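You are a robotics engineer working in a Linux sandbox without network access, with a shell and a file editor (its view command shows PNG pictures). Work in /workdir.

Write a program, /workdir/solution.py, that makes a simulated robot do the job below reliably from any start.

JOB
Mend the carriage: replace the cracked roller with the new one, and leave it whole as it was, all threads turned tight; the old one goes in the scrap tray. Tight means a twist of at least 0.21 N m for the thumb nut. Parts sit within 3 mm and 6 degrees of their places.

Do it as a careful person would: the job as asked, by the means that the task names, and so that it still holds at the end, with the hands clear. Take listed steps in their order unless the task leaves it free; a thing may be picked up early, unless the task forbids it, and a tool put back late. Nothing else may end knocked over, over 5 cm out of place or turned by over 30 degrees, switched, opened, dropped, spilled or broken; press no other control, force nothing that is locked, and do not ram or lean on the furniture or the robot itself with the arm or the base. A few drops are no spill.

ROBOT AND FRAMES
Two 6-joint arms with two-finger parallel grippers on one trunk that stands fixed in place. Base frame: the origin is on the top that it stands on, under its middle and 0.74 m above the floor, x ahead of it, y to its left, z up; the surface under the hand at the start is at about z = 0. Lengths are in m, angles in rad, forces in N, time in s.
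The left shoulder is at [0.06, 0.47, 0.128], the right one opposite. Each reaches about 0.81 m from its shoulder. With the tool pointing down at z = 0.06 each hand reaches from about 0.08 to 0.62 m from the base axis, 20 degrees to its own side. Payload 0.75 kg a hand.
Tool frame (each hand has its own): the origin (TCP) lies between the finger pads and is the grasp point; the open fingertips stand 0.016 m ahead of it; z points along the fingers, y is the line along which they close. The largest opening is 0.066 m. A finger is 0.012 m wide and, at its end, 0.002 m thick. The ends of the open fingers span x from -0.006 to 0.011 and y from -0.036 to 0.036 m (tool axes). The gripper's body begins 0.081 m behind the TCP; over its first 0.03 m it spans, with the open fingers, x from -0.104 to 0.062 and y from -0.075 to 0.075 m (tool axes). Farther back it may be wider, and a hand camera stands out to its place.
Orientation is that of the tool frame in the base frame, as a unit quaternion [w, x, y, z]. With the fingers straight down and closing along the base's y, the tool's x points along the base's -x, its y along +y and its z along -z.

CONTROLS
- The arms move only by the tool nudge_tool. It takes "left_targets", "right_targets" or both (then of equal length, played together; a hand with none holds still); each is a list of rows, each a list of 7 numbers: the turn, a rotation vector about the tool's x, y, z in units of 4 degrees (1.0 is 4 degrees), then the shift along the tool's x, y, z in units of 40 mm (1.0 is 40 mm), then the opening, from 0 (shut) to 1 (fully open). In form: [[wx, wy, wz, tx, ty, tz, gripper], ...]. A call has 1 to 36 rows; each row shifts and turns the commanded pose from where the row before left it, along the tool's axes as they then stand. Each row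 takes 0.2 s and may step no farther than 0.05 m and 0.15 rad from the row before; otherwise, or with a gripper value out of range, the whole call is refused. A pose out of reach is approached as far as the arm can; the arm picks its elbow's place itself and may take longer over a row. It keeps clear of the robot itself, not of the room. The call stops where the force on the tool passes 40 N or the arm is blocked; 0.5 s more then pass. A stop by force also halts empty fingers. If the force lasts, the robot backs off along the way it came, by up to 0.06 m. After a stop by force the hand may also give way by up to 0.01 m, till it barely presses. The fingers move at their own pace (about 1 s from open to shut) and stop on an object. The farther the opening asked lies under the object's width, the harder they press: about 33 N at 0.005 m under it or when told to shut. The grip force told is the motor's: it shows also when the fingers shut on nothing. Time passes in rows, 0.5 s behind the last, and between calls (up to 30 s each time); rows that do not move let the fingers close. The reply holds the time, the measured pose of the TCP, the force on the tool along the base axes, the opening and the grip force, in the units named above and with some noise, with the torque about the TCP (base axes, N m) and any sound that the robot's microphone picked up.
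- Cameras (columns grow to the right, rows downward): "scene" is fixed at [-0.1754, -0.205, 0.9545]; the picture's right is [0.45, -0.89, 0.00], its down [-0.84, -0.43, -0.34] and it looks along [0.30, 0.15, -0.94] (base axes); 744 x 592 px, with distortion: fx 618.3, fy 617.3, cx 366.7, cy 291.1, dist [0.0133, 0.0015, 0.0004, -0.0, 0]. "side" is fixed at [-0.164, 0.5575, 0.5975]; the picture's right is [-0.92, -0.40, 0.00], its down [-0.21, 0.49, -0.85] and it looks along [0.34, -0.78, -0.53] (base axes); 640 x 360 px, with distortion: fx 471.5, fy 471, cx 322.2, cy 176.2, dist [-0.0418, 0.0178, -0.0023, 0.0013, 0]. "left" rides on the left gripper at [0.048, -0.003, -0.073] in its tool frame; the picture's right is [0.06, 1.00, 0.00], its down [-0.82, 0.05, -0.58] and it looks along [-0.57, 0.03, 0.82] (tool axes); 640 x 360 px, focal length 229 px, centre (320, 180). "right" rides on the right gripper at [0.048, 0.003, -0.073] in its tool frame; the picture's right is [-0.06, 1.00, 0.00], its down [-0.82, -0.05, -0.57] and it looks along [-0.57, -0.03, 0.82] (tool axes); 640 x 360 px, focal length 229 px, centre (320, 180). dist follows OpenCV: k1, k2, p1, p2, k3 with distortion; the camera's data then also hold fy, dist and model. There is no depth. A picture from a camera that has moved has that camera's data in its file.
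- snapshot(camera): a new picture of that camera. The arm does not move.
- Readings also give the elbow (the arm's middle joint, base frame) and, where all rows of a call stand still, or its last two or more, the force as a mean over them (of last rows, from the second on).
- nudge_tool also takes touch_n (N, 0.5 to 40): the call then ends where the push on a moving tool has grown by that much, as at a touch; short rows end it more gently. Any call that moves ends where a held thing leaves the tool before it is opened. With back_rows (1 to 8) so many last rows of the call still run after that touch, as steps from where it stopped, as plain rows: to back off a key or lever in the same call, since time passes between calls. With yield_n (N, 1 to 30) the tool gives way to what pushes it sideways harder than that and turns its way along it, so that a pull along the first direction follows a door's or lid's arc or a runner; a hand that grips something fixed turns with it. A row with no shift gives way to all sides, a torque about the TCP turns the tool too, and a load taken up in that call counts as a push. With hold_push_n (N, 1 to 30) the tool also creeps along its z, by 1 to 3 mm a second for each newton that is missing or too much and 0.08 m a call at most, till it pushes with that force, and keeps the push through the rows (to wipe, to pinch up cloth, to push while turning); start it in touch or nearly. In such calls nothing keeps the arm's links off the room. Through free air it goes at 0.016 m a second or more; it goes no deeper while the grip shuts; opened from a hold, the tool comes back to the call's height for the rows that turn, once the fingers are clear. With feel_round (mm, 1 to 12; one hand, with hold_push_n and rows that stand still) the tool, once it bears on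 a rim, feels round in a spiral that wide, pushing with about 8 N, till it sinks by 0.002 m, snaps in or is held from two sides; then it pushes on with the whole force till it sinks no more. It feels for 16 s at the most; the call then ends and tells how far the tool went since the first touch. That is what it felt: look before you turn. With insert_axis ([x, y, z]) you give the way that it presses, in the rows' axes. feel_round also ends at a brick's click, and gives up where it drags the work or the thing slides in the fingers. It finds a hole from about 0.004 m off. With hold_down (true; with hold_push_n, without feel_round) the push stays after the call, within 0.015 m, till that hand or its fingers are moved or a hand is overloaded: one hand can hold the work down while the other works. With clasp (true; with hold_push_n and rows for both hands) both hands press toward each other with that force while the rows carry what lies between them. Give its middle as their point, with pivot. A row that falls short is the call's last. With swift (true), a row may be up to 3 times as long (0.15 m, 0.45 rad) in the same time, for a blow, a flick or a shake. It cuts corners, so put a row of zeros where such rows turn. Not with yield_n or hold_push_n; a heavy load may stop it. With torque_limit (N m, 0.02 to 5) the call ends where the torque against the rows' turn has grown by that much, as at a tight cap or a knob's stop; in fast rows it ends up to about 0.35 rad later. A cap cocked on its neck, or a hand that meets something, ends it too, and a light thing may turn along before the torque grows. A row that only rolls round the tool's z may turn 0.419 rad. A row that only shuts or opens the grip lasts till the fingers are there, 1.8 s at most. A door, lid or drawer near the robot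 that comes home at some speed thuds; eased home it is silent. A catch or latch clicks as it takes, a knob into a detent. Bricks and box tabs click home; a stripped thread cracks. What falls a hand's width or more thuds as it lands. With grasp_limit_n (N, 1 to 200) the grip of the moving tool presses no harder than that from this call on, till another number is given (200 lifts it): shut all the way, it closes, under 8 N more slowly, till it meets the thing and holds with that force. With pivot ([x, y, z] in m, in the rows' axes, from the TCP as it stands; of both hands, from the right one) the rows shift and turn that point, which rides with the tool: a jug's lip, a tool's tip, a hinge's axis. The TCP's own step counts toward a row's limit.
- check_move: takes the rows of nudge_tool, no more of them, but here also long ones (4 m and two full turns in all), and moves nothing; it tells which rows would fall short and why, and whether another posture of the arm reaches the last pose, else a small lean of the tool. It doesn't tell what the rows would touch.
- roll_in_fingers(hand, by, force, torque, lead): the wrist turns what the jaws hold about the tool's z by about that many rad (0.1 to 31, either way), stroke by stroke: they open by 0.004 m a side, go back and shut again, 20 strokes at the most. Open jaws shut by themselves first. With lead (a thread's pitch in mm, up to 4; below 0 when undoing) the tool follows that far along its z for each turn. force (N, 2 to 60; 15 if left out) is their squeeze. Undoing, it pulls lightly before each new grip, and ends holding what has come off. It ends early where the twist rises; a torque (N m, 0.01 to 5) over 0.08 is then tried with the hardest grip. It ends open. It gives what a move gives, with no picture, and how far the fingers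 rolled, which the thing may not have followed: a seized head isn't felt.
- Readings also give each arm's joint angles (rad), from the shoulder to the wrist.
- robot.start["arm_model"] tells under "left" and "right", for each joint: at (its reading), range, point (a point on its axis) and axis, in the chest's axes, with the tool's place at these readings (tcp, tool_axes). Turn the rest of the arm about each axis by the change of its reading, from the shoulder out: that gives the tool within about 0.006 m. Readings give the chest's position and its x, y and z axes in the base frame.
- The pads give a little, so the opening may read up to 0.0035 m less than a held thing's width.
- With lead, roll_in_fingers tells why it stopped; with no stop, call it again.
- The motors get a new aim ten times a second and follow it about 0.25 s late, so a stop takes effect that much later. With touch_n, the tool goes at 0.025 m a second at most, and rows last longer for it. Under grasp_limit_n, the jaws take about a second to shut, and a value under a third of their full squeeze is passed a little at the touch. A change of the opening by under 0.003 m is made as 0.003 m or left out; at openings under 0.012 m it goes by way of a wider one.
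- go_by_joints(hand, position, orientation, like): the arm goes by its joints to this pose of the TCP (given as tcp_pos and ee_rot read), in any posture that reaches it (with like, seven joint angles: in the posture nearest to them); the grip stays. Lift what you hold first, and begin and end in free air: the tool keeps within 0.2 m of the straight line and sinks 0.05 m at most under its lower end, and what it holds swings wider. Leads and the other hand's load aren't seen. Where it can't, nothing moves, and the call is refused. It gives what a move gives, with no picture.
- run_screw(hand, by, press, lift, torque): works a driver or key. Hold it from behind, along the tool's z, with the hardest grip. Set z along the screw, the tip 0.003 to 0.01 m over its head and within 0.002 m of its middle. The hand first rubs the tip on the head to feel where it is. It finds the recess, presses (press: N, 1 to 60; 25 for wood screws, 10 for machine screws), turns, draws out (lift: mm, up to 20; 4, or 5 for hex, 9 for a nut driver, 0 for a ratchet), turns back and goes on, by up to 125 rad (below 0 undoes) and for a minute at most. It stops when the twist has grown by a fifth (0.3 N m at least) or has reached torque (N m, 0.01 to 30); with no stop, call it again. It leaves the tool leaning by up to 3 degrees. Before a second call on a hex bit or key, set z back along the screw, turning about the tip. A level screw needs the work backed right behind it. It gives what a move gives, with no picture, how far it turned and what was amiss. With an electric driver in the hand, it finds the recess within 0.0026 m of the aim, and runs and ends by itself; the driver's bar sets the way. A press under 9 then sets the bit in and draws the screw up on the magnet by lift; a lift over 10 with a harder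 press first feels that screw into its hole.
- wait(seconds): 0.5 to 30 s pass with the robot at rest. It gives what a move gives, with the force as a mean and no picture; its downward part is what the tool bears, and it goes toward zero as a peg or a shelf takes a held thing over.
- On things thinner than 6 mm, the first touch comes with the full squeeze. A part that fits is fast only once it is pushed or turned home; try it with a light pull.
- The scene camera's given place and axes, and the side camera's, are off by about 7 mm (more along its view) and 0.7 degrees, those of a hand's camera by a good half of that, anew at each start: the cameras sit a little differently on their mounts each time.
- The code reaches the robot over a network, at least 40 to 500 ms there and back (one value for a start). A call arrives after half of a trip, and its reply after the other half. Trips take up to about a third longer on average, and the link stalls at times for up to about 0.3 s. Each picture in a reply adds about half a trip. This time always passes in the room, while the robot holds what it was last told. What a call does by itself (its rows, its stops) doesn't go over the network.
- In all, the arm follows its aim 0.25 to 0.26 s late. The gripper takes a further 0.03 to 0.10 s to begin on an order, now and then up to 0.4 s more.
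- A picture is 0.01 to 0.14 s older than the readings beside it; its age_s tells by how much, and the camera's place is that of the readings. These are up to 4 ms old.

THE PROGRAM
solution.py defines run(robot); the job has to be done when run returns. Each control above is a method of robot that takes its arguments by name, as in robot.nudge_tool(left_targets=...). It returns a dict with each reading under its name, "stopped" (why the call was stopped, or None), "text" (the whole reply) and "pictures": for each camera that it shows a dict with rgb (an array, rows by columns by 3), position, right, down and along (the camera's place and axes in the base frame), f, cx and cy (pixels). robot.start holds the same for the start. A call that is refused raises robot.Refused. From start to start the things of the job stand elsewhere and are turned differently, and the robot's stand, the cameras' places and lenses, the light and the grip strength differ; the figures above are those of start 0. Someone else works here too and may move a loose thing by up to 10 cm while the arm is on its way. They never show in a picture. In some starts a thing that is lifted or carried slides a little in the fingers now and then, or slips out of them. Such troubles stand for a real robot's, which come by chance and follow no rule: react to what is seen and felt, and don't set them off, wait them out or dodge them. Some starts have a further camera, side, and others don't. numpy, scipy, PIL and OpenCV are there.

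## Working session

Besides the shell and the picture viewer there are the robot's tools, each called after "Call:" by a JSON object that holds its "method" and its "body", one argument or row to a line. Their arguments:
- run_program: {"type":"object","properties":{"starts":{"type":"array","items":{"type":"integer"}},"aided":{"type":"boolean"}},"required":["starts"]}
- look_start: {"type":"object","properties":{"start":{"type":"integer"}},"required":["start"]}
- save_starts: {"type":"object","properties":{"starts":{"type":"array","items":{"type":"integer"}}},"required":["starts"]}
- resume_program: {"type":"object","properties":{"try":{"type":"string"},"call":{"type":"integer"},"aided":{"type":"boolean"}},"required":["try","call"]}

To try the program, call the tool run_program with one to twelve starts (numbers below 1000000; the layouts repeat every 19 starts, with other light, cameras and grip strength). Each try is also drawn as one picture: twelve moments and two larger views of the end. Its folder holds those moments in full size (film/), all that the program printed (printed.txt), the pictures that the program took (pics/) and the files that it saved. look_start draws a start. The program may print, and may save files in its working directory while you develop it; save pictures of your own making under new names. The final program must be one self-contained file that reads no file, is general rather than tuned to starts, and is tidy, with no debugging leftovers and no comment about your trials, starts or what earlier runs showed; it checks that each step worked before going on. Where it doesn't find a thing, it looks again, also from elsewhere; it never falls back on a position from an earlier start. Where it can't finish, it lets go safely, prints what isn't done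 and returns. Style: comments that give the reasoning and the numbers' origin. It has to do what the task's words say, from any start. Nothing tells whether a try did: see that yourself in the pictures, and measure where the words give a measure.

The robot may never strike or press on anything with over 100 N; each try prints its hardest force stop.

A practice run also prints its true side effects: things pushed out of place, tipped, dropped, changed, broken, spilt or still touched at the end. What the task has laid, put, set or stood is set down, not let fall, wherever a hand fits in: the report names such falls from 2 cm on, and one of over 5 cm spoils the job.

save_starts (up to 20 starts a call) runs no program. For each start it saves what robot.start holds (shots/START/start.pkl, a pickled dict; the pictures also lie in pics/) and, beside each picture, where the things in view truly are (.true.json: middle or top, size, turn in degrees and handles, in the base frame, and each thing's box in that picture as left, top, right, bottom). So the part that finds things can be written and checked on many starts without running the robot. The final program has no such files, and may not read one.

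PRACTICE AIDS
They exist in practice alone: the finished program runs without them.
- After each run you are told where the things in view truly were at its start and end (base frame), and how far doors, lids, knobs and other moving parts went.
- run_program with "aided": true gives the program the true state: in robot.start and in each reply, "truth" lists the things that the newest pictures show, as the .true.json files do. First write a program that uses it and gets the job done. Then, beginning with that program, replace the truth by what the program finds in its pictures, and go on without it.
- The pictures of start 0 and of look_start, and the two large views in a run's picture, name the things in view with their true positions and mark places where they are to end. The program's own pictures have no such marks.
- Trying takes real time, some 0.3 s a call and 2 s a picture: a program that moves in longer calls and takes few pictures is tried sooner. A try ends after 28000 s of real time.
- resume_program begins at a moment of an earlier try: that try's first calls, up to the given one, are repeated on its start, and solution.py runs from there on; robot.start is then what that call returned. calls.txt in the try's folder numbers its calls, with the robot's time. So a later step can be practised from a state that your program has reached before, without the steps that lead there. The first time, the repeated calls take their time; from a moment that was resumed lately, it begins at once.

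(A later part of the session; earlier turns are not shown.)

Call:
{"method": "run_program", "body": {
  "starts": [0,4,5,7,15,16],
  "aided": true
}}

```text
start 0: the program ran to its end; ended at 348 s after 139 calls; force stops 0; side effects: none; picture: runs/009_start0/film.png
truly, at the start (base frame, m): roller middle [0.166, 0.1, 0.026], turned -90.0 degrees; roller middle [0.214, 0.1, 0.026], turned -90.0 degrees; roller middle [0.13, -0.077, 0.008], turned -24.0 degrees; roller middle [0.214, 0.02, 0.026], turned -90.0 degrees; cup deck middle [0.19, 0.06, 0.044], turned -90.0 degrees; rubber buffer middle [0.19, 0.13, 0.05], turned -90.0 degrees; rubber buffer middle [0.19, -0.01, 0.05], turned -90.0 degrees; thumb nut middle [0.19, 0.13, 0.065], turned -90.0 degrees; thumb nut middle [0.19, -0.01, 0.065], turned -90.0 degrees; cracked roller middle [0.166, 0.02, 0.026], turned -90.0 degrees; w scrap top [0.105, -0.311, 0.004], turned -115.0 degrees; leaflet middle [0.416, 0.025, 0.133], turned -94.0 degrees; carriage chassis middle [0.19, 0.06, 0.035], turned -90.0 degrees; scrap tray middle [0.105, -0.311, 0.013], turned -115.0 degrees
truly, at the end (base frame, m): roller middle [0.167, 0.1, 0.026], turned -90.0 degrees; roller middle [0.214, 0.1, 0.026], turned -90.0 degrees; roller middle [0.13, -0.077, 0.008], turned -24.0 degrees; roller middle [0.215, 0.02, 0.026], turned -90.0 degrees; cup deck middle [0.19, 0.06, 0.044], turned -90.0 degrees; rubber buffer middle [0.19, 0.13, 0.05], turned -90.0 degrees; rubber buffer middle [0.19, -0.01, 0.05], turned -90.0 degrees; thumb nut middle [0.19, 0.13, 0.065], turned -90.0 degrees; thumb nut middle [0.191, -0.01, 0.071], turned -46.0 degrees; cracked roller middle [0.167, 0.02, 0.026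], turned -90.0 degrees; w scrap top [0.105, -0.311, 0.004], turned -115.0 degrees; carriage chassis middle [0.19, 0.06, 0.035], turned -90.0 degrees; leaflet middle [0.416, 0.025, 0.133], turned -94.0 degrees; scrap tray middle [0.105, -0.311, 0.013], turned -115.0 degrees
0.5  0. ]
[113 284s]     roll 4.80 [ -0.2 -69.2  79.8] tilt [-0.6 -0.4] yaw -132.9 F [0.2 2.  2. ] T -0.02 true [  0. -69.  63.] tilt 1 yaw 110.0
[116 291s]     grip 26.7 32.8 N [ -1.  -68.3  81. ] tilt [-0.6 -0.6] yaw -46.7 F [ 0.   1.4 -0.7]
[117 295s]     roll 4.80 [  0.3 -68.9  81.2] tilt [-0.6 -0.6] yaw -132.7 F [ 0.6 -1.9  0.6] T 0.02 true [  0. -70.  63.] tilt 1 yaw 22.0
[120 303s]     look right [ -0.8 -65.7 111.3] tilt [-0.1 -0.1] yaw 90.1 | ok 193 0.89 innov 0.05 [-0.2  0.1 -0.1] chassis [0.4 1.1] -0.01
[120 303s]       on post right thumb nut [ -0.2 -68.8  61.3] tilt [-0.4 -0.4] yaw -0.0 n 69 0.92 true [  0. -70.  63.] tilt 0 yaw 24.0
[120 303s] TURN_NUT right right thumb nut 0.0643
[121 305s]     settle True in 0 off [-0.7  0.5 -0.6] tilt [-0.2 -0.2]
[123 308s]     settle True in 1 off [ 0.6  0.2 -0.7] tilt [ 0.2 -0.1]
[123 308s]   stroke [-2.17  2.63]
[125 312s]     grip 26.2 33.0 N [ -0.1 -69.1  74.5] tilt [ 0.7 -0.1] yaw -47.6 F [-0.3  0.5  5.7]
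[126 316s]     roll 4.80 [  0.3 -69.6  74.7] tilt [0.7 0. ] yaw -133.2 F [-0.1  0.8  3.4] T -0.02 true [  1. -69.  63.] tilt 1 yaw -61.0
[129 323s]     grip 25.5 32.9 N [  0.6 -71.1  73.2] tilt [0.5 0.4] yaw -47.7 F [-0.4 -1.  -0.8]
[130 326s]     roll 4.80 [ -1.5 -70.7  73.5] tilt [0.8 0.5] yaw -132.9 F [-0.1 -1.   0.1] T -0.02 true [  1. -69.  63.] tilt 2 yaw 212.0
[133 333s]     grip 25.3 32.9 N [  0.1 -70.1  73.3] tilt [0.6 0.3] yaw -47.7 F [-0.9 -0.4  0. ]
[134 337s]     roll 4.80 [ -0.1 -70.   73.2] tilt [0.6 0.4] yaw -133.5 F [-1.1 -0.7 -0.7] T -0.03 true [  1. -70.  63.] tilt 1 yaw 129.0
[137 343s]     grip 25.3 32.9 N [  0.5 -70.2  72.3] tilt [0.5 0.4] yaw -47.3 F [0.  1.7 1.5]
[138 347s]     roll 4.80 [ -0.9 -70.8  72.4] tilt [0.8 0.6] yaw -132.8 F [-1.4 -3.2  2.2] T -0.03 true [  1. -70.  63.] tilt 2 yaw 44.0
Traceback (most recent call last):
  File "solution.py", line 1860, in run
    JOB = Job(spy); main(spy); result = 'DONE'
                    ~~~~^^^^^
  File "solution.py", line 1855, in main
    def main(spy): JOB.mend()
                   ~~~~~~~~^^
  File "solution.py", line 1709, in mend
    self.unscrew(arm, bench.nuts[arm.sign])
    ~~~~~~~~~~~~^^^^^^^^^^^^^^^^^^^^^^^^^^^
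  File "solution.py", line 1811, in g
    r = f(self, *a, **k)
  File "solution.py", line 1668, in unscrew
    raise Trouble(f"the {nut.name} does not come off")
<run_path>.Trouble: the right thumb nut does not come off
FAILED Trouble('the right thumb nut does not come off') call 139 sim 348.2 real 597 cpu 13

start 4: the program ran to its end; ended at 338 s after 137 calls; force stops 0; side effects: none; picture: runs/009_start4/film.png
truly, at the start (base frame, m): roller middle [0.166, 0.1, 0.026], turned -90.0 degrees; roller middle [0.214, 0.1, 0.026], turned -90.0 degrees; roller middle [0.297, 0.106, 0.008], turned -116.0 degrees; roller middle [0.214, 0.02, 0.026], turned -90.0 degrees; cup deck middle [0.19, 0.06, 0.044], turned -90.0 degrees; rubber buffer middle [0.19, 0.13, 0.05], turned -90.0 degrees; rubber buffer middle [0.19, -0.01, 0.05], turned -90.0 degrees; thumb nut middle [0.19, 0.13, 0.065], turned -90.0 degrees; thumb nut middle [0.19, -0.01, 0.065], turned -90.0 degrees; cracked roller middle [0.166, 0.02, 0.026], turned -90.0 degrees; w scrap top [0.261, -0.201, 0.004], turned -92.0 degrees; scrap tray middle [0.261, -0.201, 0.013], turned -92.0 degrees; leaflet middle [0.486, 0.034, 0.133], turned -87.0 degrees; carriage chassis middle [0.19, 0.06, 0.035], turned -90.0 degrees
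truly, at the end (base frame, m): roller middle [0.166, 0.1, 0.026], turned -90.0 degrees; roller middle [0.214, 0.1, 0.026], turned -90.0 degrees; roller middle [0.297, 0.106, 0.008], turned -116.0 degrees; roller middle [0.214, 0.02, 0.026], turned -90.0 degrees; cup deck middle [0.19, 0.06, 0.044], turned -90.0 degrees; rubber buffer middle [0.19, 0.13, 0.05], turned -90.0 degrees; rubber buffer middle [0.189, -0.01, 0.05], turned -178.0 degrees; thumb nut middle [0.19, 0.13, 0.065], turned -90.0 degrees; thumb nut middle [0.19, -0.01, 0.071], turned -97.0 degrees; cracked roller middle [0.166, 0.019, 0.026], turned -90.0 degrees; w scrap top [0.261, -0.201, 0.004], turned -92.0 degrees; carriage chassis middle [0.19, 0.06, 0.035], turned -90.0 degrees; scrap tray middle [0.261, -0.201, 0.013], turned -92.0 degrees; leaflet middle [0.486, 0.034, 0.133], turned -87.0 degrees
1.1]
[107 272s]     roll 4.80 [ -0.6 -72.6  72.6] tilt [-0.1  1.5] yaw -132.7 F [-1.9  0.   4.2] T -0.1 true [  1. -70.  63.] tilt 1 yaw 62.0
[110 280s]     look right [  3.4 -69.  112.6] tilt [ 0.1 -0.3] yaw 89.9 | ok 214 0.92 innov 0.10 [-0.3 -0.2 -0.1] chassis [0.  0.9] 0.20
[110 280s]       on post right thumb nut [  0.2 -68.8  61.2] tilt [-0.5 -0.1] yaw 0.2 n 69 0.90 true [  1. -70.  63.] tilt 0 yaw 63.0
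[110 280s] TURN_NUT right right thumb nut 0.0643
[113 285s]     settle True in 2 off [-0.1  1.8 -1.4] tilt [-0.1 -0.5]
[117 291s]     settle True in 3 off [-0.3  0.   0.8] tilt [-0.1 -0.1]
[117 291s]   stroke [-2.09  2.71]
[119 294s]     grip 26.4 32.8 N [  0.7 -70.5  77.6] tilt [-0.4  0.1] yaw -46.5 F [1.3 1.8 0.5]
[120 298s]     roll 4.80 [ -1.7 -70.6  78. ] tilt [-0.3  0.3] yaw -131.7 F [ 0.5 -0.9  0.2] T -0.06 true [  0. -70.  63.] tilt 0 yaw -23.0
[123 304s]     grip 26.5 33.0 N [ -1.5 -69.3  78.2] tilt [-0.2 -0.2] yaw -46.7 F [0.5 2.4 1. ]
[124 308s]     roll 4.80 [ -0.4 -70.1  78.7] tilt [-0.3 -0.1] yaw -133.0 F [ 0.2  2.6 -0.4] T -0.03 true [  0. -71.  63.] tilt 0 yaw 250.0
[127 314s]     grip 26.9 33.4 N [ -0.9 -70.2  79.5] tilt [-0.3 -0. ] yaw -46.9 F [ 0.6 -0.4 -0.4]
[128 317s]     roll 4.80 [ -0.5 -70.1  79.8] tilt [-0.4 -0. ] yaw -132.5 F [0.6 1.2 0.5] T -0.05 true [  0. -70.  63.] tilt 0 yaw 165.0
[131 324s]     grip 26.9 33.0 N [ -1.3 -69.7  79.5] tilt [-0.3 -0.3] yaw -46.7 F [0.9 2.7 1.3]
[132 327s]     roll 4.80 [ -1.  -70.2  79.8] tilt [-0.3 -0.2] yaw -132.1 F [ 0.9  0.9 -0.8] T -0.06 true [ -1. -71.  63.] tilt 0 yaw 79.0
[135 333s]     grip 26.8 32.7 N [ -0.5 -70.1  80.4] tilt [-0.6 -0.2] yaw -46.7 F [ 0.7 -0.5  0.1]
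[136 337s]     roll 4.80 [ -0.9 -70.3  80.6] tilt [-0.5 -0.1] yaw -132.8 F [ 0.  -0.2  1.1] T -0.01 true [  0. -70.  63.] tilt 0 yaw -7.0
Traceback (most recent call last):
  File "solution.py", line 1860, in run
    JOB = Job(spy); main(spy); result = 'DONE'
                    ~~~~^^^^^
  File "solution.py", line 1855, in main
    def main(spy): JOB.mend()
                   ~~~~~~~~^^
  File "solution.py", line 1709, in mend
    self.unscrew(arm, bench.nuts[arm.sign])
    ~~~~~~~~~~~~^^^^^^^^^^^^^^^^^^^^^^^^^^^
  File "solution.py", line 1811, in g
    r = f(self, *a, **k)
  File "solution.py", line 1668, in unscrew
    raise Trouble(f"the {nut.name} does not come off")
<run_path>.Trouble: the right thumb nut does not come off
FAILED Trouble('the right thumb nut does not come off') call 137 sim 338.1 real 586 cpu 13

start 5: the program ran to its end; ended at 315 s after 125 calls; force stops 0; side effects: none; picture: runs/009_start5/film.png
truly, at the start (base frame, m): roller middle [0.166, 0.05, 0.026], turned -90.0 degrees; roller middle [0.214, 0.05, 0.026], turned -90.0 degrees; roller middle [0.173, -0.246, 0.008], turned -166.0 degrees; roller middle [0.214, -0.03, 0.026], turned -90.0 degrees; cup deck middle [0.19, 0.01, 0.044], turned -90.0 degrees; rubber buffer middle [0.19, 0.08, 0.05], turned -90.0 degrees; rubber buffer middle [0.19, -0.06, 0.05], turned -90.0 degrees; thumb nut middle [0.19, 0.08, 0.065], turned -90.0 degrees; thumb nut middle [0.19, -0.06, 0.065], turned -90.0 degrees; cracked roller middle [0.166, -0.03, 0.026], turned -90.0 degrees; w scrap top [0.256, -0.372, 0.004], turned -90.0 degrees; leaflet middle [0.389, -0.004, 0.133], turned -79.0 degrees; carriage chassis middle [0.19, 0.01, 0.035], turned -90.0 degrees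; scrap tray middle [0.256, -0.372, 0.013], turned -90.0 degrees; green measure body middle [0.28, -0.775, 0.048], turned -102.0 degrees
truly, at the end (base frame, m): roller middle [0.166, 0.05, 0.026], turned -91.0 degrees; roller middle [0.214, 0.05, 0.026], turned -90.0 degrees; roller middle [0.173, -0.246, 0.008], turned -166.0 degrees; roller middle [0.214, -0.031, 0.026], turned -90.0 degrees; cup deck middle [0.19, 0.01, 0.044], turned -90.0 degrees; rubber buffer middle [0.19, 0.08, 0.05], turned -90.0 degrees; rubber buffer middle [0.189, -0.06, 0.05], turned -92.0 degrees; thumb nut middle [0.19, 0.08, 0.065], turned -90.0 degrees; thumb nut middle [0.19, -0.061, 0.071], turned -3.0 degrees; cracked roller middle [0.166, -0.03, 0.026], turned -89.0 degrees; w scrap top [0.256, -0.372, 0.004], turned -90.0 degrees; carriage chassis middle [0.19, 0.01, 0.035], turned -90.0 degrees; leaflet middle [0.389, -0.004, 0.133], turned -79.0 degrees; scrap tray middle [0.256, -0.372, 0.013], turned -90.0 degrees
]
[100 256s]     roll 4.80 [ -0.6 -71.   72.4] tilt [0.3 0.4] yaw -133.4 F [-1.1 -1.1 -0.1] T -0.03 true [  1. -70.  63.] tilt 1 yaw 158.0
[103 263s]     grip 25.0 33.2 N [  0.  -70.7  72. ] tilt [0.2 0.4] yaw -47.1 F [ 0.3 -0.3  0.8]
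[104 266s]     roll 4.80 [ -0.7 -71.1  72.3] tilt [0.4 0.5] yaw -132.8 F [-2.  -1.8  0.7] T -0.07 true [  1. -70.  63.] tilt 1 yaw 69.0
[107 274s]     look right [  1.2 -68.5 114.8] tilt [-0.4  0.3] yaw 90.1 | ok 200 0.90 innov 0.09 [-0.3  0.  -0.2] chassis [0.4 0.7] -0.07
[107 274s]       on post right thumb nut [  0.4 -69.2  61.8] tilt [-0.3 -0.2] yaw -0.1 n 63 0.88 true [  1. -70.  63.] tilt 0 yaw 69.0
[107 274s] TURN_NUT right right thumb nut 0.0643
[108 276s]     settle True in 0 off [ 1.2  0.3 -0.8] tilt [ 0.2 -0.2]
[109 278s]     settle True in 0 off [-0.7 -0.6 -0.5] tilt [-0.2 -0. ]
[109 278s]   stroke [-2.08  2.72]
[111 281s]     grip 26.6 33.0 N [ -1.2 -69.8  74.8] tilt [-0.2  0.1] yaw -47.7 F [-0.3 -0.5  4.1]
[112 285s]     roll 4.80 [ -0.3 -69.5  74.6] tilt [-0.4 -0. ] yaw -133.3 F [1.1 1.  3.7] T 0.03 true [  0. -70.  63.] tilt 0 yaw -17.0
[115 291s]     grip 26.9 33.3 N [ -1.7 -70.5  73.9] tilt [-0.   0.2] yaw -47.0 F [ 0.  -1.   2.7]
[116 294s]     roll 4.80 [ -0.8 -70.6  74. ] tilt [-0.   0.1] yaw -132.9 F [ 0.8 -0.1  1.8] T -0.02 true [  0. -70.  63.] tilt 1 yaw 259.0
[119 301s]     grip 25.3 32.9 N [ -1.7 -71.   73.1] tilt [-0.   0.5] yaw -47.1 F [ 0.9  0.4 -0.5]
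[120 304s]     roll 4.80 [ -1.6 -70.7  72.8] tilt [-0.1  0.2] yaw -132.8 F [-0.1  0.1 -0.8] T -0.03 true [  0. -70.  63.] tilt 1 yaw 172.0
[123 310s]     grip 25.0 33.8 N [ -2.1 -70.8  72.8] tilt [-0.   0.5] yaw -47.3 F [0.2 1.2 0.9]
[124 313s]     roll 4.80 [ -1.6 -70.8  72.9] tilt [-0.1  0.3] yaw -133.3 F [-0.4 -0.3 -0.8] T -0.01 true [ -1. -71.  63.] tilt 1 yaw 87.0
Traceback (most recent call last):
  File "solution.py", line 1860, in run
    JOB = Job(spy); main(spy); result = 'DONE'
                    ~~~~^^^^^
  File "solution.py", line 1855, in main
    def main(spy): JOB.mend()
                   ~~~~~~~~^^
  File "solution.py", line 1709, in mend
    self.unscrew(arm, bench.nuts[arm.sign])
    ~~~~~~~~~~~~^^^^^^^^^^^^^^^^^^^^^^^^^^^
  File "solution.py", line 1811, in g
    r = f(self, *a, **k)
  File "solution.py", line 1668, in unscrew
    raise Trouble(f"the {nut.name} does not come off")
<run_path>.Trouble: the right thumb nut does not come off
FAILED Trouble('the right thumb nut does not come off') call 125 sim 314.7 real 567 cpu 13

start 7: the program ran to its end; ended at 719 s after 308 calls; force stops 0; side effects: none; picture: runs/009_start7/film.png
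truly, at the start (base frame, m): roller middle [0.166, 0.1, 0.026], turned -90.0 degrees; roller middle [0.214, 0.1, 0.026], turned -90.0 degrees; roller middle [0.064, 0.082, 0.008], turned 132.0 degrees; roller middle [0.214, 0.02, 0.026], turned -90.0 degrees; cup deck middle [0.19, 0.06, 0.044], turned -90.0 degrees; rubber buffer middle [0.19, 0.13, 0.05], turned -90.0 degrees; rubber buffer middle [0.19, -0.01, 0.05], turned -90.0 degrees; thumb nut middle [0.19, 0.13, 0.065], turned -90.0 degrees; thumb nut middle [0.19, -0.01, 0.065], turned -90.0 degrees; cracked roller middle [0.166, 0.02, 0.026], turned -90.0 degrees; w scrap top [0.32, -0.231, 0.004], turned -60.0 degrees; leaflet middle [0.388, 0.172, 0.133], turned -99.0 degrees; scrap tray middle [0.32, -0.231, 0.013], turned -60.0 degrees; carriage chassis middle [0.19, 0.06, 0.035], turned -90.0 degrees
truly, at the end (base frame, m): roller middle [0.166, 0.1, 0.026], turned -90.0 degrees; roller middle [0.213, 0.1, 0.026], turned -90.0 degrees; roller middle [0.064, 0.082, 0.008], turned 132.0 degrees; roller middle [0.213, 0.019, 0.026], turned -90.0 degrees; cup deck middle [0.19, 0.06, 0.044], turned -90.0 degrees; rubber buffer middle [0.19, 0.13, 0.05], turned -90.0 degrees; rubber buffer middle [0.23, -0.15, 0.007], turned -62.0 degrees; thumb nut middle [0.189, 0.129, 0.071], turned 7.0 degrees; thumb nut middle [0.169, -0.122, 0.008], turned -86.0 degrees; cracked roller middle [0.165, 0.019, 0.026], turned -90.0 degrees; w scrap top [0.32, -0.231, 0.004], turned -60.0 degrees; carriage chassis middle [0.189, 0.06, 0.035], turned -90.0 degrees; leaflet middle [0.388, 0.172, 0.133], turned -99.0 degrees; scrap tray middle [0.32, -0.231, 0.013], turned -60.0 degrees
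    grip 25.2 32.4 N [-1.9 70.8 72.2] tilt [-0.  -0.7] yaw 133.1 F [-0.3  1.1  0.1]
[280 652s]     roll 4.80 [-0.7 70.9 72.9] tilt [ 0.1 -0.7] yaw 47.5 F [1.  0.2 0.1] T -0.03 true [-1. 70. 64.] tilt 1 yaw 161.0
[283 659s]     grip 25.5 33.4 N [-1.2 70.  72.8] tilt [ 0.2 -0.5] yaw 133.0 F [ 1.4 -0.6  3.3]
[284 662s]     roll 4.80 [-1.6 69.8 73. ] tilt [-0.  -0.5] yaw 47.2 F [ 0.2 -1.2  0.4] T -0.02 true [-1. 70. 63.] tilt 1 yaw 76.0
[287 671s]     look left [ -0.8  70.7 115.2] tilt [-0.   0.1] yaw -90.1 | ok 216 0.92 innov 0.10 [-0.2 -0.1 -0.2] chassis [-0.5 -0.1] 0.06
[287 671s]       on post left thumb nut [-0.8 69.5 61.8] tilt [-0.1  0.2] yaw 0.1 n 71 0.93 true [-1. 70. 63.] tilt 0 yaw 77.0
[287 671s] TURN_NUT left left thumb nut 0.0643
[289 674s]     settle True in 1 off [0.2 1.2 1.3] tilt [-0. -0.]
[292 679s]     settle True in 2 off [ 0.  -1.   1.2] tilt [0.1 0.4]
[292 679s]   stroke [-2.79  2.01]
[294 683s]     grip 26.9 33.2 N [-1.  69.5 77.3] tilt [0.2 0.3] yaw 133.2 F [ 0.1 -1.6 -0.6]
[295 687s]     roll 4.80 [-1.7 69.4 77.2] tilt [-0.   0.2] yaw 47.3 F [ 1.4 -0.8  0.5] T -0.07 true [-1. 70. 63.] tilt 0 yaw -10.0
[298 693s]     grip 26.3 32.9 N [-0.9 68.7 77.7] tilt [-0.2  0.7] yaw 133.3 F [ 0.7 -1.6  0. ]
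[299 696s]     roll 4.80 [-1.7 69.3 78.1] tilt [0.  0.4] yaw 47.3 F [0.8 0.3 0.2] T 0.0 true [-1. 70. 63.] tilt 0 yaw 267.0
[302 703s]     grip 26.3 33.1 N [-0.9 69.2 78.4] tilt [-0.2  0.5] yaw 133.7 F [0.  0.4 0.4]
[303 706s]     roll 4.80 [-1.8 69.1 78.4] tilt [-0.1  0.6] yaw 47.2 F [ 2.2 -0.7 -0.6] T -0.09 true [-1. 70. 63.] tilt 0 yaw 182.0
[306 713s]     grip 26.3 32.7 N [-1.3 69.3 79. ] tilt [-0.2  0.5] yaw 133.6 F [ 0.8 -0.3  0.5]
[307 717s]     roll 4.80 [-1.6 69.2 79.1] tilt [-0.2  0.5] yaw 47.8 F [ 1.4  0.2 -0.8] T -0.04 true [-1. 69. 63.] tilt 1 yaw 97.0
Traceback (most recent call last):
  File "solution.py", line 1860, in run
    JOB = Job(spy); main(spy); result = 'DONE'
                    ~~~~^^^^^
  File "solution.py", line 1855, in main
    def main(spy): JOB.mend()
                   ~~~~~~~~^^
  File "solution.py", line 1709, in mend
    self.unscrew(arm, bench.nuts[arm.sign])
    ~~~~~~~~~~~~^^^^^^^^^^^^^^^^^^^^^^^^^^^
  File "solution.py", line 1811, in g
    r = f(self, *a, **k)
  File "solution.py", line 1668, in unscrew
    raise Trouble(f"the {nut.name} does not come off")
<run_path>.Trouble: the left thumb nut does not come off
FAILED Trouble('the left thumb nut does not come off') call 308 sim 718.4 real 1224 cpu 32

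start 15: the program ran to its end; ended at 289 s after 128 calls; force stops 0; side effects: none; picture: runs/009_start15/film.png
truly, at the start (base frame, m): roller middle [0.166, 0.0, 0.026], turned -90.0 degrees; roller middle [0.214, 0.0, 0.026], turned -90.0 degrees; roller middle [0.016, -0.139, 0.008], turned 154.0 degrees; roller middle [0.214, -0.08, 0.026], turned -90.0 degrees; cup deck middle [0.19, -0.04, 0.044], turned -90.0 degrees; rubber buffer middle [0.19, 0.03, 0.05], turned -90.0 degrees; rubber buffer middle [0.19, -0.11, 0.05], turned -90.0 degrees; thumb nut middle [0.19, 0.03, 0.065], turned -90.0 degrees; thumb nut middle [0.19, -0.11, 0.065], turned -90.0 degrees; cracked roller middle [0.166, -0.08, 0.026], turned -90.0 degrees; w scrap top [0.061, -0.267, 0.004], turned 84.0 degrees; green measure body middle [0.28, -0.825, 0.048], turned -102.0 degrees; scrap tray middle [0.061, -0.267, 0.013], turned 84.0 degrees
truly, at the end (base frame, m): roller middle [0.166, -0.001, 0.026], turned -90.0 degrees; roller middle [0.214, -0.001, 0.026], turned -90.0 degrees; roller middle [0.016, -0.139, 0.008], turned 154.0 degrees; roller middle [0.214, -0.081, 0.026], turned -90.0 degrees; cup deck middle [0.19, -0.04, 0.044], turned -90.0 degrees; rubber buffer middle [0.19, 0.03, 0.05], turned -90.0 degrees; rubber buffer middle [0.189, -0.111, 0.05], turned -90.0 degrees; thumb nut middle [0.19, 0.03, 0.065], turned -90.0 degrees; thumb nut middle [0.19, -0.11, 0.071], turned 5.0 degrees; cracked roller middle [0.166, -0.081, 0.026], turned -90.0 degrees; w scrap top [0.061, -0.267, 0.004], turned 84.0 degrees; carriage chassis middle [0.19, -0.04, 0.035], turned -90.0 degrees; scrap tray middle [0.061, -0.267, 0.013], turned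 84.0 degrees; leaflet middle [0.416, -0.024, 0.133], turned -90.0 degrees
2  0.5 -0.6]
[103 234s]     roll 4.80 [  0.  -70.2  73.5] tilt [-0.1  0.2] yaw -133.4 F [0.8 0.6 1.3] T -0.04 true [  0. -70.  63.] tilt 1 yaw 163.0
[106 240s]     grip 25.6 33.5 N [ -1.1 -70.9  73.1] tilt [0.1 0.3] yaw -47.3 F [ 0.9  0.2 -0.1]
[107 243s]     roll 4.80 [ -0.2 -71.   73.2] tilt [-0.   0.4] yaw -133.2 F [0.  1.9 0.6] T 0.01 true [ -1. -71.  63.] tilt 1 yaw 78.0
[110 251s]     look right [ -1.5 -68.1 115.4] tilt [ 0.  -0.5] yaw 90.4 | ok 206 0.92 innov 0.05 [-0.3  0.1 -0. ] chassis [-0.5 -0.3] 0.02
[110 251s]       on post right thumb nut [ -0.9 -69.8  61.6] tilt [-0.7  0.4] yaw 0.0 n 64 0.90 true [ -1. -70.  63.] tilt 0 yaw 79.0
[110 251s] TURN_NUT right right thumb nut 0.0643
[111 252s]     settle True in 0 off [-0.4  0.2 -1.2] tilt [ 0.1 -0.2]
[112 254s]     settle True in 0 off [0.9 0.1 0.4] tilt [-0.2 -0.2]
[112 254s]   stroke [-2.08  2.72]
[114 258s]     grip 26.7 32.3 N [  0.4 -70.8  74.9] tilt [0.  0.1] yaw -47.0 F [ 0.  -0.8  2.8]
[115 261s]     roll 4.80 [  0.2 -71.3  74.8] tilt [0.1 0.2] yaw -133.1 F [-1.3  0.5  4.5] T -0.01 true [  0. -70.  63.] tilt 0 yaw -10.0
[118 267s]     grip 26.4 32.9 N [  1.2 -71.4  74.2] tilt [-0.2  0.1] yaw -47.5 F [-1.5 -0.9  3.6]
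[119 270s]     roll 4.80 [ -0.4 -71.6  74.4] tilt [-0.   0.4] yaw -133.1 F [-0.9 -2.9  5. ] T -0.03 true [  0. -70.  63.] tilt 0 yaw 267.0
[122 276s]     grip 26.2 32.9 N [  0.4 -71.9  74. ] tilt [0.1 0.4] yaw -46.9 F [ 0.1 -1.1  0. ]
[123 279s]     roll 4.80 [ -0.3 -71.4  74. ] tilt [0.  0.3] yaw -132.4 F [ 0.7 -0.6  2.7] T -0.05 true [  0. -70.  63.] tilt 1 yaw 182.0
[126 284s]     grip 25.8 32.7 N [  0.6 -71.7  73.5] tilt [0.  0.4] yaw -47.4 F [-0.2 -0.4  0.2]
[127 288s]     roll 4.80 [  0.2 -71.2  73.4] tilt [0.1 0.2] yaw -133.4 F [-1.3  0.1  0.5] T -0.05 true [  1. -70.  63.] tilt 0 yaw 95.0
Traceback (most recent call last):
  File "solution.py", line 1860, in run
    JOB = Job(spy); main(spy); result = 'DONE'
                    ~~~~^^^^^
  File "solution.py", line 1855, in main
    def main(spy): JOB.mend()
                   ~~~~~~~~^^
  File "solution.py", line 1709, in mend
    self.unscrew(arm, bench.nuts[arm.sign])
    ~~~~~~~~~~~~^^^^^^^^^^^^^^^^^^^^^^^^^^^
  File "solution.py", line 1811, in g
    r = f(self, *a, **k)
  File "solution.py", line 1668, in unscrew
    raise Trouble(f"the {nut.name} does not come off")
<run_path>.Trouble: the right thumb nut does not come off
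FAILED Trouble('the right thumb nut does not come off') call 128 sim 288.6 real 506 cpu 13

start 16: the program ran to its end; ended at 297 s after 129 calls; force stops 0; side effects: none; picture: runs/009_start16/film.png
truly, at the start (base frame, m): roller middle [0.166, 0.1, 0.026], turned -90.0 degrees; roller middle [0.214, 0.1, 0.026], turned -90.0 degrees; roller middle [0.092, -0.122, 0.008], turned -180.0 degrees; roller middle [0.214, 0.02, 0.026], turned -90.0 degrees; cup deck middle [0.19, 0.06, 0.044], turned -90.0 degrees; rubber buffer middle [0.19, 0.13, 0.05], turned -90.0 degrees; rubber buffer middle [0.19, -0.01, 0.05], turned -90.0 degrees; thumb nut middle [0.19, 0.13, 0.065], turned -90.0 degrees; thumb nut middle [0.19, -0.01, 0.065], turned -90.0 degrees; cracked roller middle [0.166, 0.02, 0.026], turned -90.0 degrees; w scrap top [0.243, -0.176, 0.004], turned 126.0 degrees; scrap tray middle [0.243, -0.176, 0.013], turned 126.0 degrees; leaflet middle [0.46, -0.038, 0.133], turned -94.0 degrees; carriage chassis middle [0.19, 0.06, 0.035], turned -90.0 degrees
truly, at the end (base frame, m): roller middle [0.166, 0.1, 0.026], turned -90.0 degrees; roller middle [0.214, 0.099, 0.026], turned -90.0 degrees; roller middle [0.092, -0.122, 0.008], turned -180.0 degrees; roller middle [0.214, 0.019, 0.026], turned -90.0 degrees; cup deck middle [0.19, 0.06, 0.044], turned -90.0 degrees; rubber buffer middle [0.19, 0.13, 0.05], turned -90.0 degrees; rubber buffer middle [0.189, -0.011, 0.05], turned -92.0 degrees; thumb nut middle [0.19, 0.13, 0.065], turned -90.0 degrees; thumb nut middle [0.189, -0.011, 0.071], turned 161.0 degrees; cracked roller middle [0.166, 0.02, 0.026], turned -90.0 degrees; w scrap top [0.243, -0.176, 0.004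], turned 126.0 degrees; carriage chassis middle [0.19, 0.06, 0.035], turned -90.0 degrees; scrap tray middle [0.243, -0.176, 0.013], turned 126.0 degrees; leaflet middle [0.46, -0.038, 0.133], turned -94.0 degrees
]     grip 24.9 33.1 N [  0.  -71.5  73. ] tilt [0.  0.5] yaw -46.7 F [ 0.  -0.4  0.3]
[108 252s]     roll 4.80 [ -1.9 -70.9  73.3] tilt [0.3 0.6] yaw -132.6 F [ 0.8 -1.   0.1] T -0.04 true [ -1. -70.  64.] tilt 2 yaw 65.0
[111 260s]     look right [  1.5 -69.5 114.3] tilt [-0.1 -0.3] yaw 90.1 | ok 206 0.93 innov 0.02 [-0.  -0.2 -0.3] chassis [-0.4  0. ] -0.02
[111 260s]       on post right thumb nut [ -0.6 -69.8  61.6] tilt [-0.1 -0.1] yaw -0.0 n 72 0.96 true [  0. -70.  63.] tilt 0 yaw 65.0
[111 260s] TURN_NUT right right thumb nut 0.0643
[113 263s]     settle True in 1 off [-1. -1. -0.] tilt [0.3 0.1]
[114 264s]     settle True in 0 off [ 0.3 -0.8 -0.8] tilt [-0.  -0.1]
[114 264s]   stroke [-2.1  2.7]
[116 268s]     grip 25.2 33.1 N [ -0.4 -71.1  72.8] tilt [0.  0.3] yaw -47.1 F [ 0.3 -0.8 -0.2]
[117 271s]     roll 4.80 [ -1.1 -70.5  72.7] tilt [0.  0.3] yaw -132.5 F [-0.1  0.6  1.3] T -0.05 true [ -1. -71.  63.] tilt 1 yaw -22.0
[120 277s]     grip 25.2 33.3 N [ -1.2 -69.9  72.2] tilt [0.1 0.1] yaw -47.2 F [1.4 2.4 2.7]
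[121 281s]     roll 4.80 [ -0.3 -70.   72.2] tilt [0.  0.1] yaw -133.1 F [-0.6  0.2 -0.6] T -0.05 true [ -1. -71.  63.] tilt 0 yaw 251.0
[124 286s]     grip 34.2 33.2 N [ -0.5 -70.8  70.7] tilt [0.  0.3] yaw -47.3 F [0.6 0.4 1.3]
the fingers did not get hold of the right thumb nut; trying again
[127 291s] SEARCH right thumb nut
[129 297s]     look right [ -2.5 -70.9 131.4] tilt [ 0.2 -0. ] yaw 89.8 | ok 230 0.88 innov 0.01 [ 0.1 -0.   0. ] chassis [-0.5 -0.1] 0.01
[129 297s]     spot right thumb nut [  1.5 -36.    0. ] tilt [0. 0.] yaw -0.0 0.39 
[129 297s]       locate right thumb nut True [ -0.8 -70.   61.4] tilt [-0.2  0.2] yaw 150.0 T 0 shares [0.   0.   0.59 0.35 0.33 0.33 0.37 0.48 0.61 0.53 0.91 0.52 0.48 0.45] true [ -1. -71.  63.] tilt 0 yaw 251.0
Traceback (most recent call last):
  File "solution.py", line 1860, in run
    JOB = Job(spy); main(spy); result = 'DONE'
                    ~~~~^^^^^
  File "solution.py", line 1855, in main
    def main(spy): JOB.mend()
                   ~~~~~~~~^^
  File "solution.py", line 1709, in mend
    self.unscrew(arm, bench.nuts[arm.sign])
    ~~~~~~~~~~~~^^^^^^^^^^^^^^^^^^^^^^^^^^^
  File "solution.py", line 1811, in g
    r = f(self, *a, **k)
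  File "solution.py", line 1668, in unscrew
    raise Trouble(f"the {nut.name} does not come off")
<run_path>.Trouble: the right thumb nut does not come off
FAILED Trouble('the right thumb nut does not come off') call 129 sim 297.1 real 499 cpu 13
```

```bash
cd /workdir && grep -h "on post" runs/009_start*/printed.txt | cut -c1-150 | head -40; head -64 runs/009_start16/printed.txt | cut -c1-170
```

```text
[14 51s]       on post right thumb nut [ -0.3 -69.5  55.7] tilt [-0.  -0.2] yaw 0.0 n 64 0.83 true [  0. -70.  57.] tilt 0 yaw 0.0
[68 185s]       on post right thumb nut [  0.4 -68.9  61.5] tilt [ 0.  -0.2] yaw 0.0 n 67 0.89 true [  1. -69.  63.] tilt 0 yaw 1.0
[94 244s]       on post right thumb nut [  0.3 -68.7  61.7] tilt [-0.2  0. ] yaw 0.0 n 73 0.96 true [  1. -69.  63.] tilt 0 yaw 11.0
[120 303s]       on post right thumb nut [ -0.2 -68.8  61.3] tilt [-0.4 -0.4] yaw -0.0 n 69 0.92 true [  0. -70.  63.] tilt 0 yaw 24.0
[14 46s]       on post right thumb nut [ -0.4 -69.6  55.6] tilt [0.2 0. ] yaw 0.0 n 62 0.86 true [  0. -70.  57.] tilt 0 yaw 0.0
[69 162s]       on post right thumb nut [  0.2 -69.7  61.6] tilt [-0.1 -0. ] yaw 0.1 n 63 0.89 true [  1. -70.  63.] tilt 0 yaw 47.0
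[90 207s]       on post right thumb nut [ -0.9 -70.1  61.5] tilt [-0.1  0.2] yaw 0.0 n 66 0.93 true [ -1. -71.  63.] tilt 0 yaw 61.0
[110 251s]       on post right thumb nut [ -0.9 -69.8  61.6] tilt [-0.7  0.4] yaw 0.0 n 64 0.90 true [ -1. -70.  63.] tilt 0 yaw 79.0
[14 47s]       on post right thumb nut [ -0.2 -69.4  55.8] tilt [ 0.2 -0.2] yaw 0.0 n 62 0.83 true [  0. -70.  57.] tilt 0 yaw 0.0
[69 168s]       on post right thumb nut [  0.6 -69.6  61.8] tilt [0.2 0. ] yaw 0.0 n 69 0.91 true [  1. -70.  63.] tilt 0 yaw 45.0
[91 215s]       on post right thumb nut [ -0.1 -70.   61.4] tilt [0.  0.1] yaw -0.0 n 69 0.91 true [  0. -71.  63.] tilt 0 yaw 58.0
[111 260s]       on post right thumb nut [ -0.6 -69.8  61.6] tilt [-0.1 -0.1] yaw -0.0 n 72 0.96 true [  0. -70.  63.] tilt 0 yaw 65.0
[14 49s]       on post right thumb nut [ -0.3 -69.4  55.2] tilt [0.5 0. ] yaw 0.0 n 67 0.87 true [  0. -70.  57.] tilt 0 yaw 0.0
[68 177s]       on post right thumb nut [  0.1 -68.9  61.5] tilt [-0.1  0.2] yaw 0.2 n 71 0.92 true [  0. -69.  63.] tilt 0 yaw 37.0
[88 226s]       on post right thumb nut [  0.5 -68.8  61.3] tilt [-0.2  0.1] yaw 0.1 n 73 0.95 true [  1. -69.  63.] tilt 0 yaw 56.0
[110 280s]       on post right thumb nut [  0.2 -68.8  61.2] tilt [-0.5 -0.1] yaw 0.2 n 69 0.90 true [  1. -70.  63.] tilt 0 yaw 63.0
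[14 49s]       on post right thumb nut [ -0.4 -69.4  55.4] tilt [ 0.2 -0.3] yaw 0.0 n 59 0.82 true [  0. -70.  57.] tilt 0 yaw 0.0
[67 174s]       on post right thumb nut [ -0.2 -69.1  61.3] tilt [-0.2 -0.3] yaw 0.1 n 65 0.90 true [  0. -70.  63.] tilt 0 yaw 44.0
[87 226s]       on post right thumb nut [  0.4 -68.7  61.5] tilt [-0.3 -0.2] yaw 0.1 n 68 0.94 true [  1. -69.  63.] tilt 0 yaw 62.0
[107 274s]       on post right thumb nut [  0.4 -69.2  61.8] tilt [-0.3 -0.2] yaw -0.1 n 63 0.88 true [  1. -70.  63.] tilt 0 yaw 69.0
[14 52s]       on post right thumb nut [ -0.3 -69.5  55.6] tilt [-0.2 -0.1] yaw 0.0 n 63 0.82 true [  0. -70.  57.] tilt 0 yaw 0.0
[93 213s]       on post right thumb nut [ -0.3 -68.7  61.9] tilt [0. 0.] yaw -0.0 n 72 0.92 true [  0. -69.  63.] tilt 0 yaw -26.0
[120 270s]       on post right thumb nut [ -0.4 -69.1  61.6] tilt [-0.1 -0.2] yaw 0.1 n 71 0.92 true [  0. -70.  63.] tilt 0 yaw 152.0
[132 290s]       on post right thumb nut [ -0.4 -69.1  61.7] tilt [ 0. -0.] yaw 0.0 n 74 0.95 true [  0. -70.  63.] tilt 0 yaw 152.0
[178 401s]       on post right buffer [ -0.1 -69.7  43.4] tilt [0.1 0.4] yaw 0.3 n 59 0.78 true [  0. -70.  43.] tilt 0 yaw -1.0
[192 434s]       on post left thumb nut [-0.6 69.9 55.7] tilt [-0.2  0.1] yaw 0.3 n 57 0.80 true [ 0. 70. 57.] tilt 0 yaw 0.0
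[246 568s]       on post left thumb nut [ 0.5 69.8 61.4] tilt [ 0. -0.] yaw 0.0 n 75 0.99 true [ 1. 71. 63.] tilt 0 yaw 37.0
[267 620s]       on post left thumb nut [-0.8 69.7 61.3] tilt [-0.2  0.3] yaw 0.2 n 72 0.95 true [-1. 71. 63.] tilt 0 yaw 56.0
[287 671s]       on post left thumb nut [-0.8 69.5 61.8] tilt [-0.1  0.2] yaw 0.1 n 71 0.93 true [-1. 70. 63.] tilt 0 yaw 77.0
[0 0s]   mount left True [ 9.  -1.2 -6.1]
[1 5s]   mount right True [-3.9 -2.9  2.2]
[3 9s]     spot scrap tray [  61. -233.    0.] tilt [0. 0.] yaw 34.0 1.18 true [  53. -236.    0.] tilt 0 yaw 216.0
[3 9s]     spot new roller [ -93. -183.    0.] tilt [0. 0.] yaw -0.0 1.29 true [ -98. -182.    0.] tilt 0 yaw -90.0
[3 9s] leaflet False [176. -88.   0.] tilt [ 0. -0.] yaw -3.0 mast [-192.5  -60.7    0. ] tilt [-0.  0.] yaw 0.5
[3 9s] CALIBRATE left
[5 21s]   mount left True [ 9.  -1.2 -6.1]
[5 21s]     look left [ -5.1  44.6 164.2] tilt [0.6 0.9] yaw -90.5 | ok 257 0.86 innov 2.84 [-3.  -3.6 -1.8] chassis [ 0.1 -0.3] 0.02
[7 26s]     look left [-18.7  48.8 142.6] tilt [-0.1  0.4] yaw -0.9 | ok 215 0.89 innov 0.04 [ 0.9 -1.2 -0.2] chassis [ 0. -0.] -0.06
[7 26s] CALIBRATE right
[10 36s]   mount right True [-3.9 -2.9  2.2]
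[10 36s]     look right [ -1.5 -50.1 165. ] tilt [ 2.6 -1. ] yaw 87.2 | ok 253 0.91 innov 5.12 [ 0.9  3.4 -0.3] chassis [0.  0.2] -0.05
[12 42s]     look right [-20.1 -50.4 137. ] tilt [-0.   0.5] yaw -0.2 | ok 213 0.90 innov 0.20 [0.2 0.4 0.1] chassis [0.  0.1] -0.00
[12 42s] UNSCREW right right thumb nut
[14 47s]     look right [ -0.9 -68.8 106.3] tilt [0.3 0.1] yaw 90.0 | ok 193 0.92 innov 0.13 [-0.4 -0.2 -0.4] chassis [-0.   0.4] 0.01
[14 47s]       on post right thumb nut [ -0.2 -69.4  55.8] tilt [ 0.2 -0.2] yaw 0.0 n 62 0.83 true [  0. -70.  57.] tilt 0 yaw 0.0
[14 47s] TURN_NUT right right thumb nut 0.0643
[15 49s]     settle True in 0 off [ 0.7 -0.8  0.4] tilt [-0.3 -0.2]
[19 54s]     settle True in 3 off [-0.4  0.3  0.5] tilt [ 0.2 -0.3]
[19 54s]   stroke [-2.1  2.7]
[21 57s]     grip 26.1 32.7 N [ -0.7 -69.7  76.8] tilt [ 0.3 -0.5] yaw -47.6 F [0.7 2.5 0.3]
[22 60s]     roll 4.80 [  0.8 -69.6  77.6] tilt [ 0.2 -0.6] yaw -133.8 F [ 1.   3.9 -0.2] T -0.07 true [  0. -71.  58.] tilt 0 yaw -87.0
[25 66s]     grip 26.7 33.0 N [  0.5 -70.4  78.3] tilt [ 0.3 -0.5] yaw -47.9 F [ 0.7  1.2 -1. ]
[26 69s]     roll 4.80 [  0.4 -70.2  78.8] tilt [ 0.3 -0.5] yaw -133.5 F [ 0.5  1.  -0.2] T -0.05 true [  0. -70.  58.] tilt 0 yaw 185.0
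[29 75s]     grip 26.7 33.1 N [  0.4 -69.8  79.2] tilt [ 0.3 -0.7] yaw -47.8 F [0.8 1.  0. ]
[30 78s]     roll 4.80 [  0.8 -69.9  79.7] tilt [ 0.3 -0.8] yaw -133.8 F [ 0.5 -0.2 -0.1] T -0.06 true [  0. -70.  59.] tilt 0 yaw 97.0
[33 84s]     grip 26.7 32.8 N [  0.6 -70.7  80.4] tilt [ 0.1 -0.5] yaw -47.2 F [-0.5 -1.3  0.3]
[34 87s]     roll 4.80 [  0.1 -70.6  80.8] tilt [ 0.3 -0.6] yaw -133.2 F [-0.5 -0.4  0.8] T -0.03 true [  0. -70.  60.] tilt 0 yaw 10.0
[37 93s]     grip 27.0 33.0 N [  0.4 -69.7  81.1] tilt [ 0.1 -0.8] yaw -47.2 F [0.1 1.2 0.2]
[38 96s]     roll 4.80 [  0.7 -70.1  81.5] tilt [ 0.2 -0.8] yaw -133.3 F [0.5 0.8 1.2] T -0.05 true [  0. -70.  61.] tilt 0 yaw -77.0
[41 102s]     grip 27.0 33.0 N [  0.6 -70.2  81.8] tilt [ 0.1 -0.8] yaw -47.4 F [0.  0.4 0.3]
[42 105s]     roll 4.80 [  0.2 -70.5  82.3] tilt [ 0.2 -0.7] yaw -133.6 F [-0.7 -1.5  2.2] T -0.07 true [  0. -70.  61.] tilt 0 yaw 198.0
[45 112s]     grip 26.7 32.8 N [  0.3 -70.1  82.3] tilt [ 0.1 -0.8] yaw -47.5 F [ 0.1 -0.3 -1.1]
[46 115s]     roll 4.80 [  0.4 -70.3  82.8] tilt [ 0.2 -0.8] yaw -133.6 F [0.1 0.  2.8] T -0.06 true [  0. -70.  62.] tilt 0 yaw 114.0
[49 121s]     grip 26.4 32.9 N [  0.5 -69.8  82.3] tilt [ 0.2 -0.9] yaw -47.4 F [0.2 0.1 0.1]
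[50 124s]     roll 4.80 [  0.5 -69.8  82.8] tilt [ 0.2 -0.9] yaw -133.6 F [-0.2 -1.7  2.6] T -0.06 true [  0. -70.  63.] tilt 0 yaw 29.0
[53 130s]     grip 26.1 32.8 N [  0.2 -69.8  83. ] tilt [ 0.2 -0.9] yaw -47.3 F [-0.1  1.4  1.6]
[54 133s]     roll 4.80 [  1.1 -69.8  83.3] tilt [ 0.1 -1. ] yaw -133.1 F [-0.8  0.9  0.3] T -0.02 true [  1. -70.  63.] tilt 1 yaw -58.0
[57 139s]     grip 26.4 33.5 N [  0.5 -70.6  83.4] tilt [ 0.1 -0.8] yaw -47.5 F [ 0.6 -1.1 -0.6]
[58 142s]     roll 4.80 [  0.3 -70.5  83.5] tilt [ 0.2 -0.8] yaw -133.7 F [-0.8  0.6  3.3] T -0.05 true [  1. -70.  63.] tilt 1 yaw 216.0
[61 148s]     grip 26.7 32.8 N [  0.7 -70.4  83. ] tilt [ 0.  -0.7] yaw -47.3 F [-1.  -1.3  0.1]
[62 151s]     roll 4.80 [  0.6 -70.3  83.3] tilt [ 0.2 -0.8] yaw -133.4 F [-1.2 -1.9  0.2] T -0.02 true [  1. -70.  63.] tilt 1 yaw 130.0
[65 157s]     grip 27.0 33.5 N [  0.2 -69.7  83.2] tilt [ 0.2 -0.9] yaw -47.4 F [0.9 0.7 0.3]
[66 160s]     roll 4.80 [  1.2 -69.8  83.5] tilt [ 0.1 -1. ] yaw -133.2 F [-0.1  0.1 -0.9] T -0.03 true [  1. -70.  63.] tilt 1 yaw 44.0
[69 168s]     look right [ -2.8 -71.  108.1] tilt [0.2 0.9] yaw 90.2 | ok 196 0.89 innov 0.09 [-0.2  0.1 -0.5] chassis [0.3 0.4] 0.04
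[69 168s]       on post right thumb nut [  0.6 -69.6  61.8] tilt [0.2 0. ] yaw 0.0 n 69 0.91 true [  1. -70.  63.] tilt 0 yaw 45.0
[69 168s] TURN_NUT right right thumb nut 0.0643
[71 171s]     settle True in 1 off [ 0.4 -0.8 -0.5] tilt [-0.2  0.3]
[73 174s]     settle True in 1 off [ 0.  -0.8 -0.3] tilt [0.1 0.5]
[73 174s]   stroke [-2.09  2.71]
[75 177s]     grip 25.5 32.9 N [  0.7 -71.4  73.2] tilt [0.3 0.8] yaw -47.4 F [-0.4 -0.8 -0.2]
[76 180s]     roll 4.80 [ -1.1 -71.2  73. ] tilt [0.3 0.8] yaw -133.6 F [-1.3 -0.3 -0.1] T -0.03 true [  0. -70.  63.] tilt 2 yaw -45.0
[79 186s]     grip 25.5 33.2 N [  0.1 -71.   72.5] tilt [0.3 0.6] yaw -47.2 F [-0.8  1.4  2.5]
[80 189s]     roll 4.80 [ -0.5 -70.8  72.8] tilt [0.5 0.7] yaw -132.9 F [-0.8  0.   0.1] T -0.02 true [  0. -71.  63.] tilt 1 yaw 230.0
[83 195s]     grip 25.2 32.6 N [  0.3 -70.9  72.4] tilt [0.3 0.8] yaw -46.9 F [-0.5  2.2  2.5]
[84 198s]     roll 4.80 [ -0.7 -71.   72.6] tilt [0.5 0.7] yaw -133.1 F [-0.6  0.7  0.4] T -0.03 true [  0. -71.  63.] tilt 1 yaw 144.0
[87 204s]     grip 24.9 33.0 N [ -0.2 -70.9  72.1] tilt [0.3 0.6] yaw -47.1 F [0.4 1.5 1.1]
[88 207s]     roll 4.80 [ -0.5 -70.8  72.4] tilt [0.5 0.7] yaw -132.8 F [-1.1  1.5 -0.6] T -0.05 true [  0. -71.  63.] tilt 1 yaw 58.0
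[91 215s]     look right [  4.6 -71.2 115.2] tilt [-0.3 -0.1] yaw 89.7 | ok 208 0.92 innov 0.04 [-0.1  0.3 -0.2] chassis [0.  0.1] 0.00
[91 215s]       on post right thumb nut [ -0.1 -70.   61.4] tilt [0.  0.1] yaw -0.0 n 69 0.91 true [  0. -71.  63.] tilt 0 yaw 58.0
[91 215s] TURN_NUT right right thumb nut 0.0643
[92 216s]     settle True in 0 off [ 1.4  0.1 -0.2] tilt [-0.2 -0.4]
[93 218s]     settle True in 0 off [0.2 0.1 0.9] tilt [0.1 0.1]
[93 218s]   stroke [-2.09  2.71]
```

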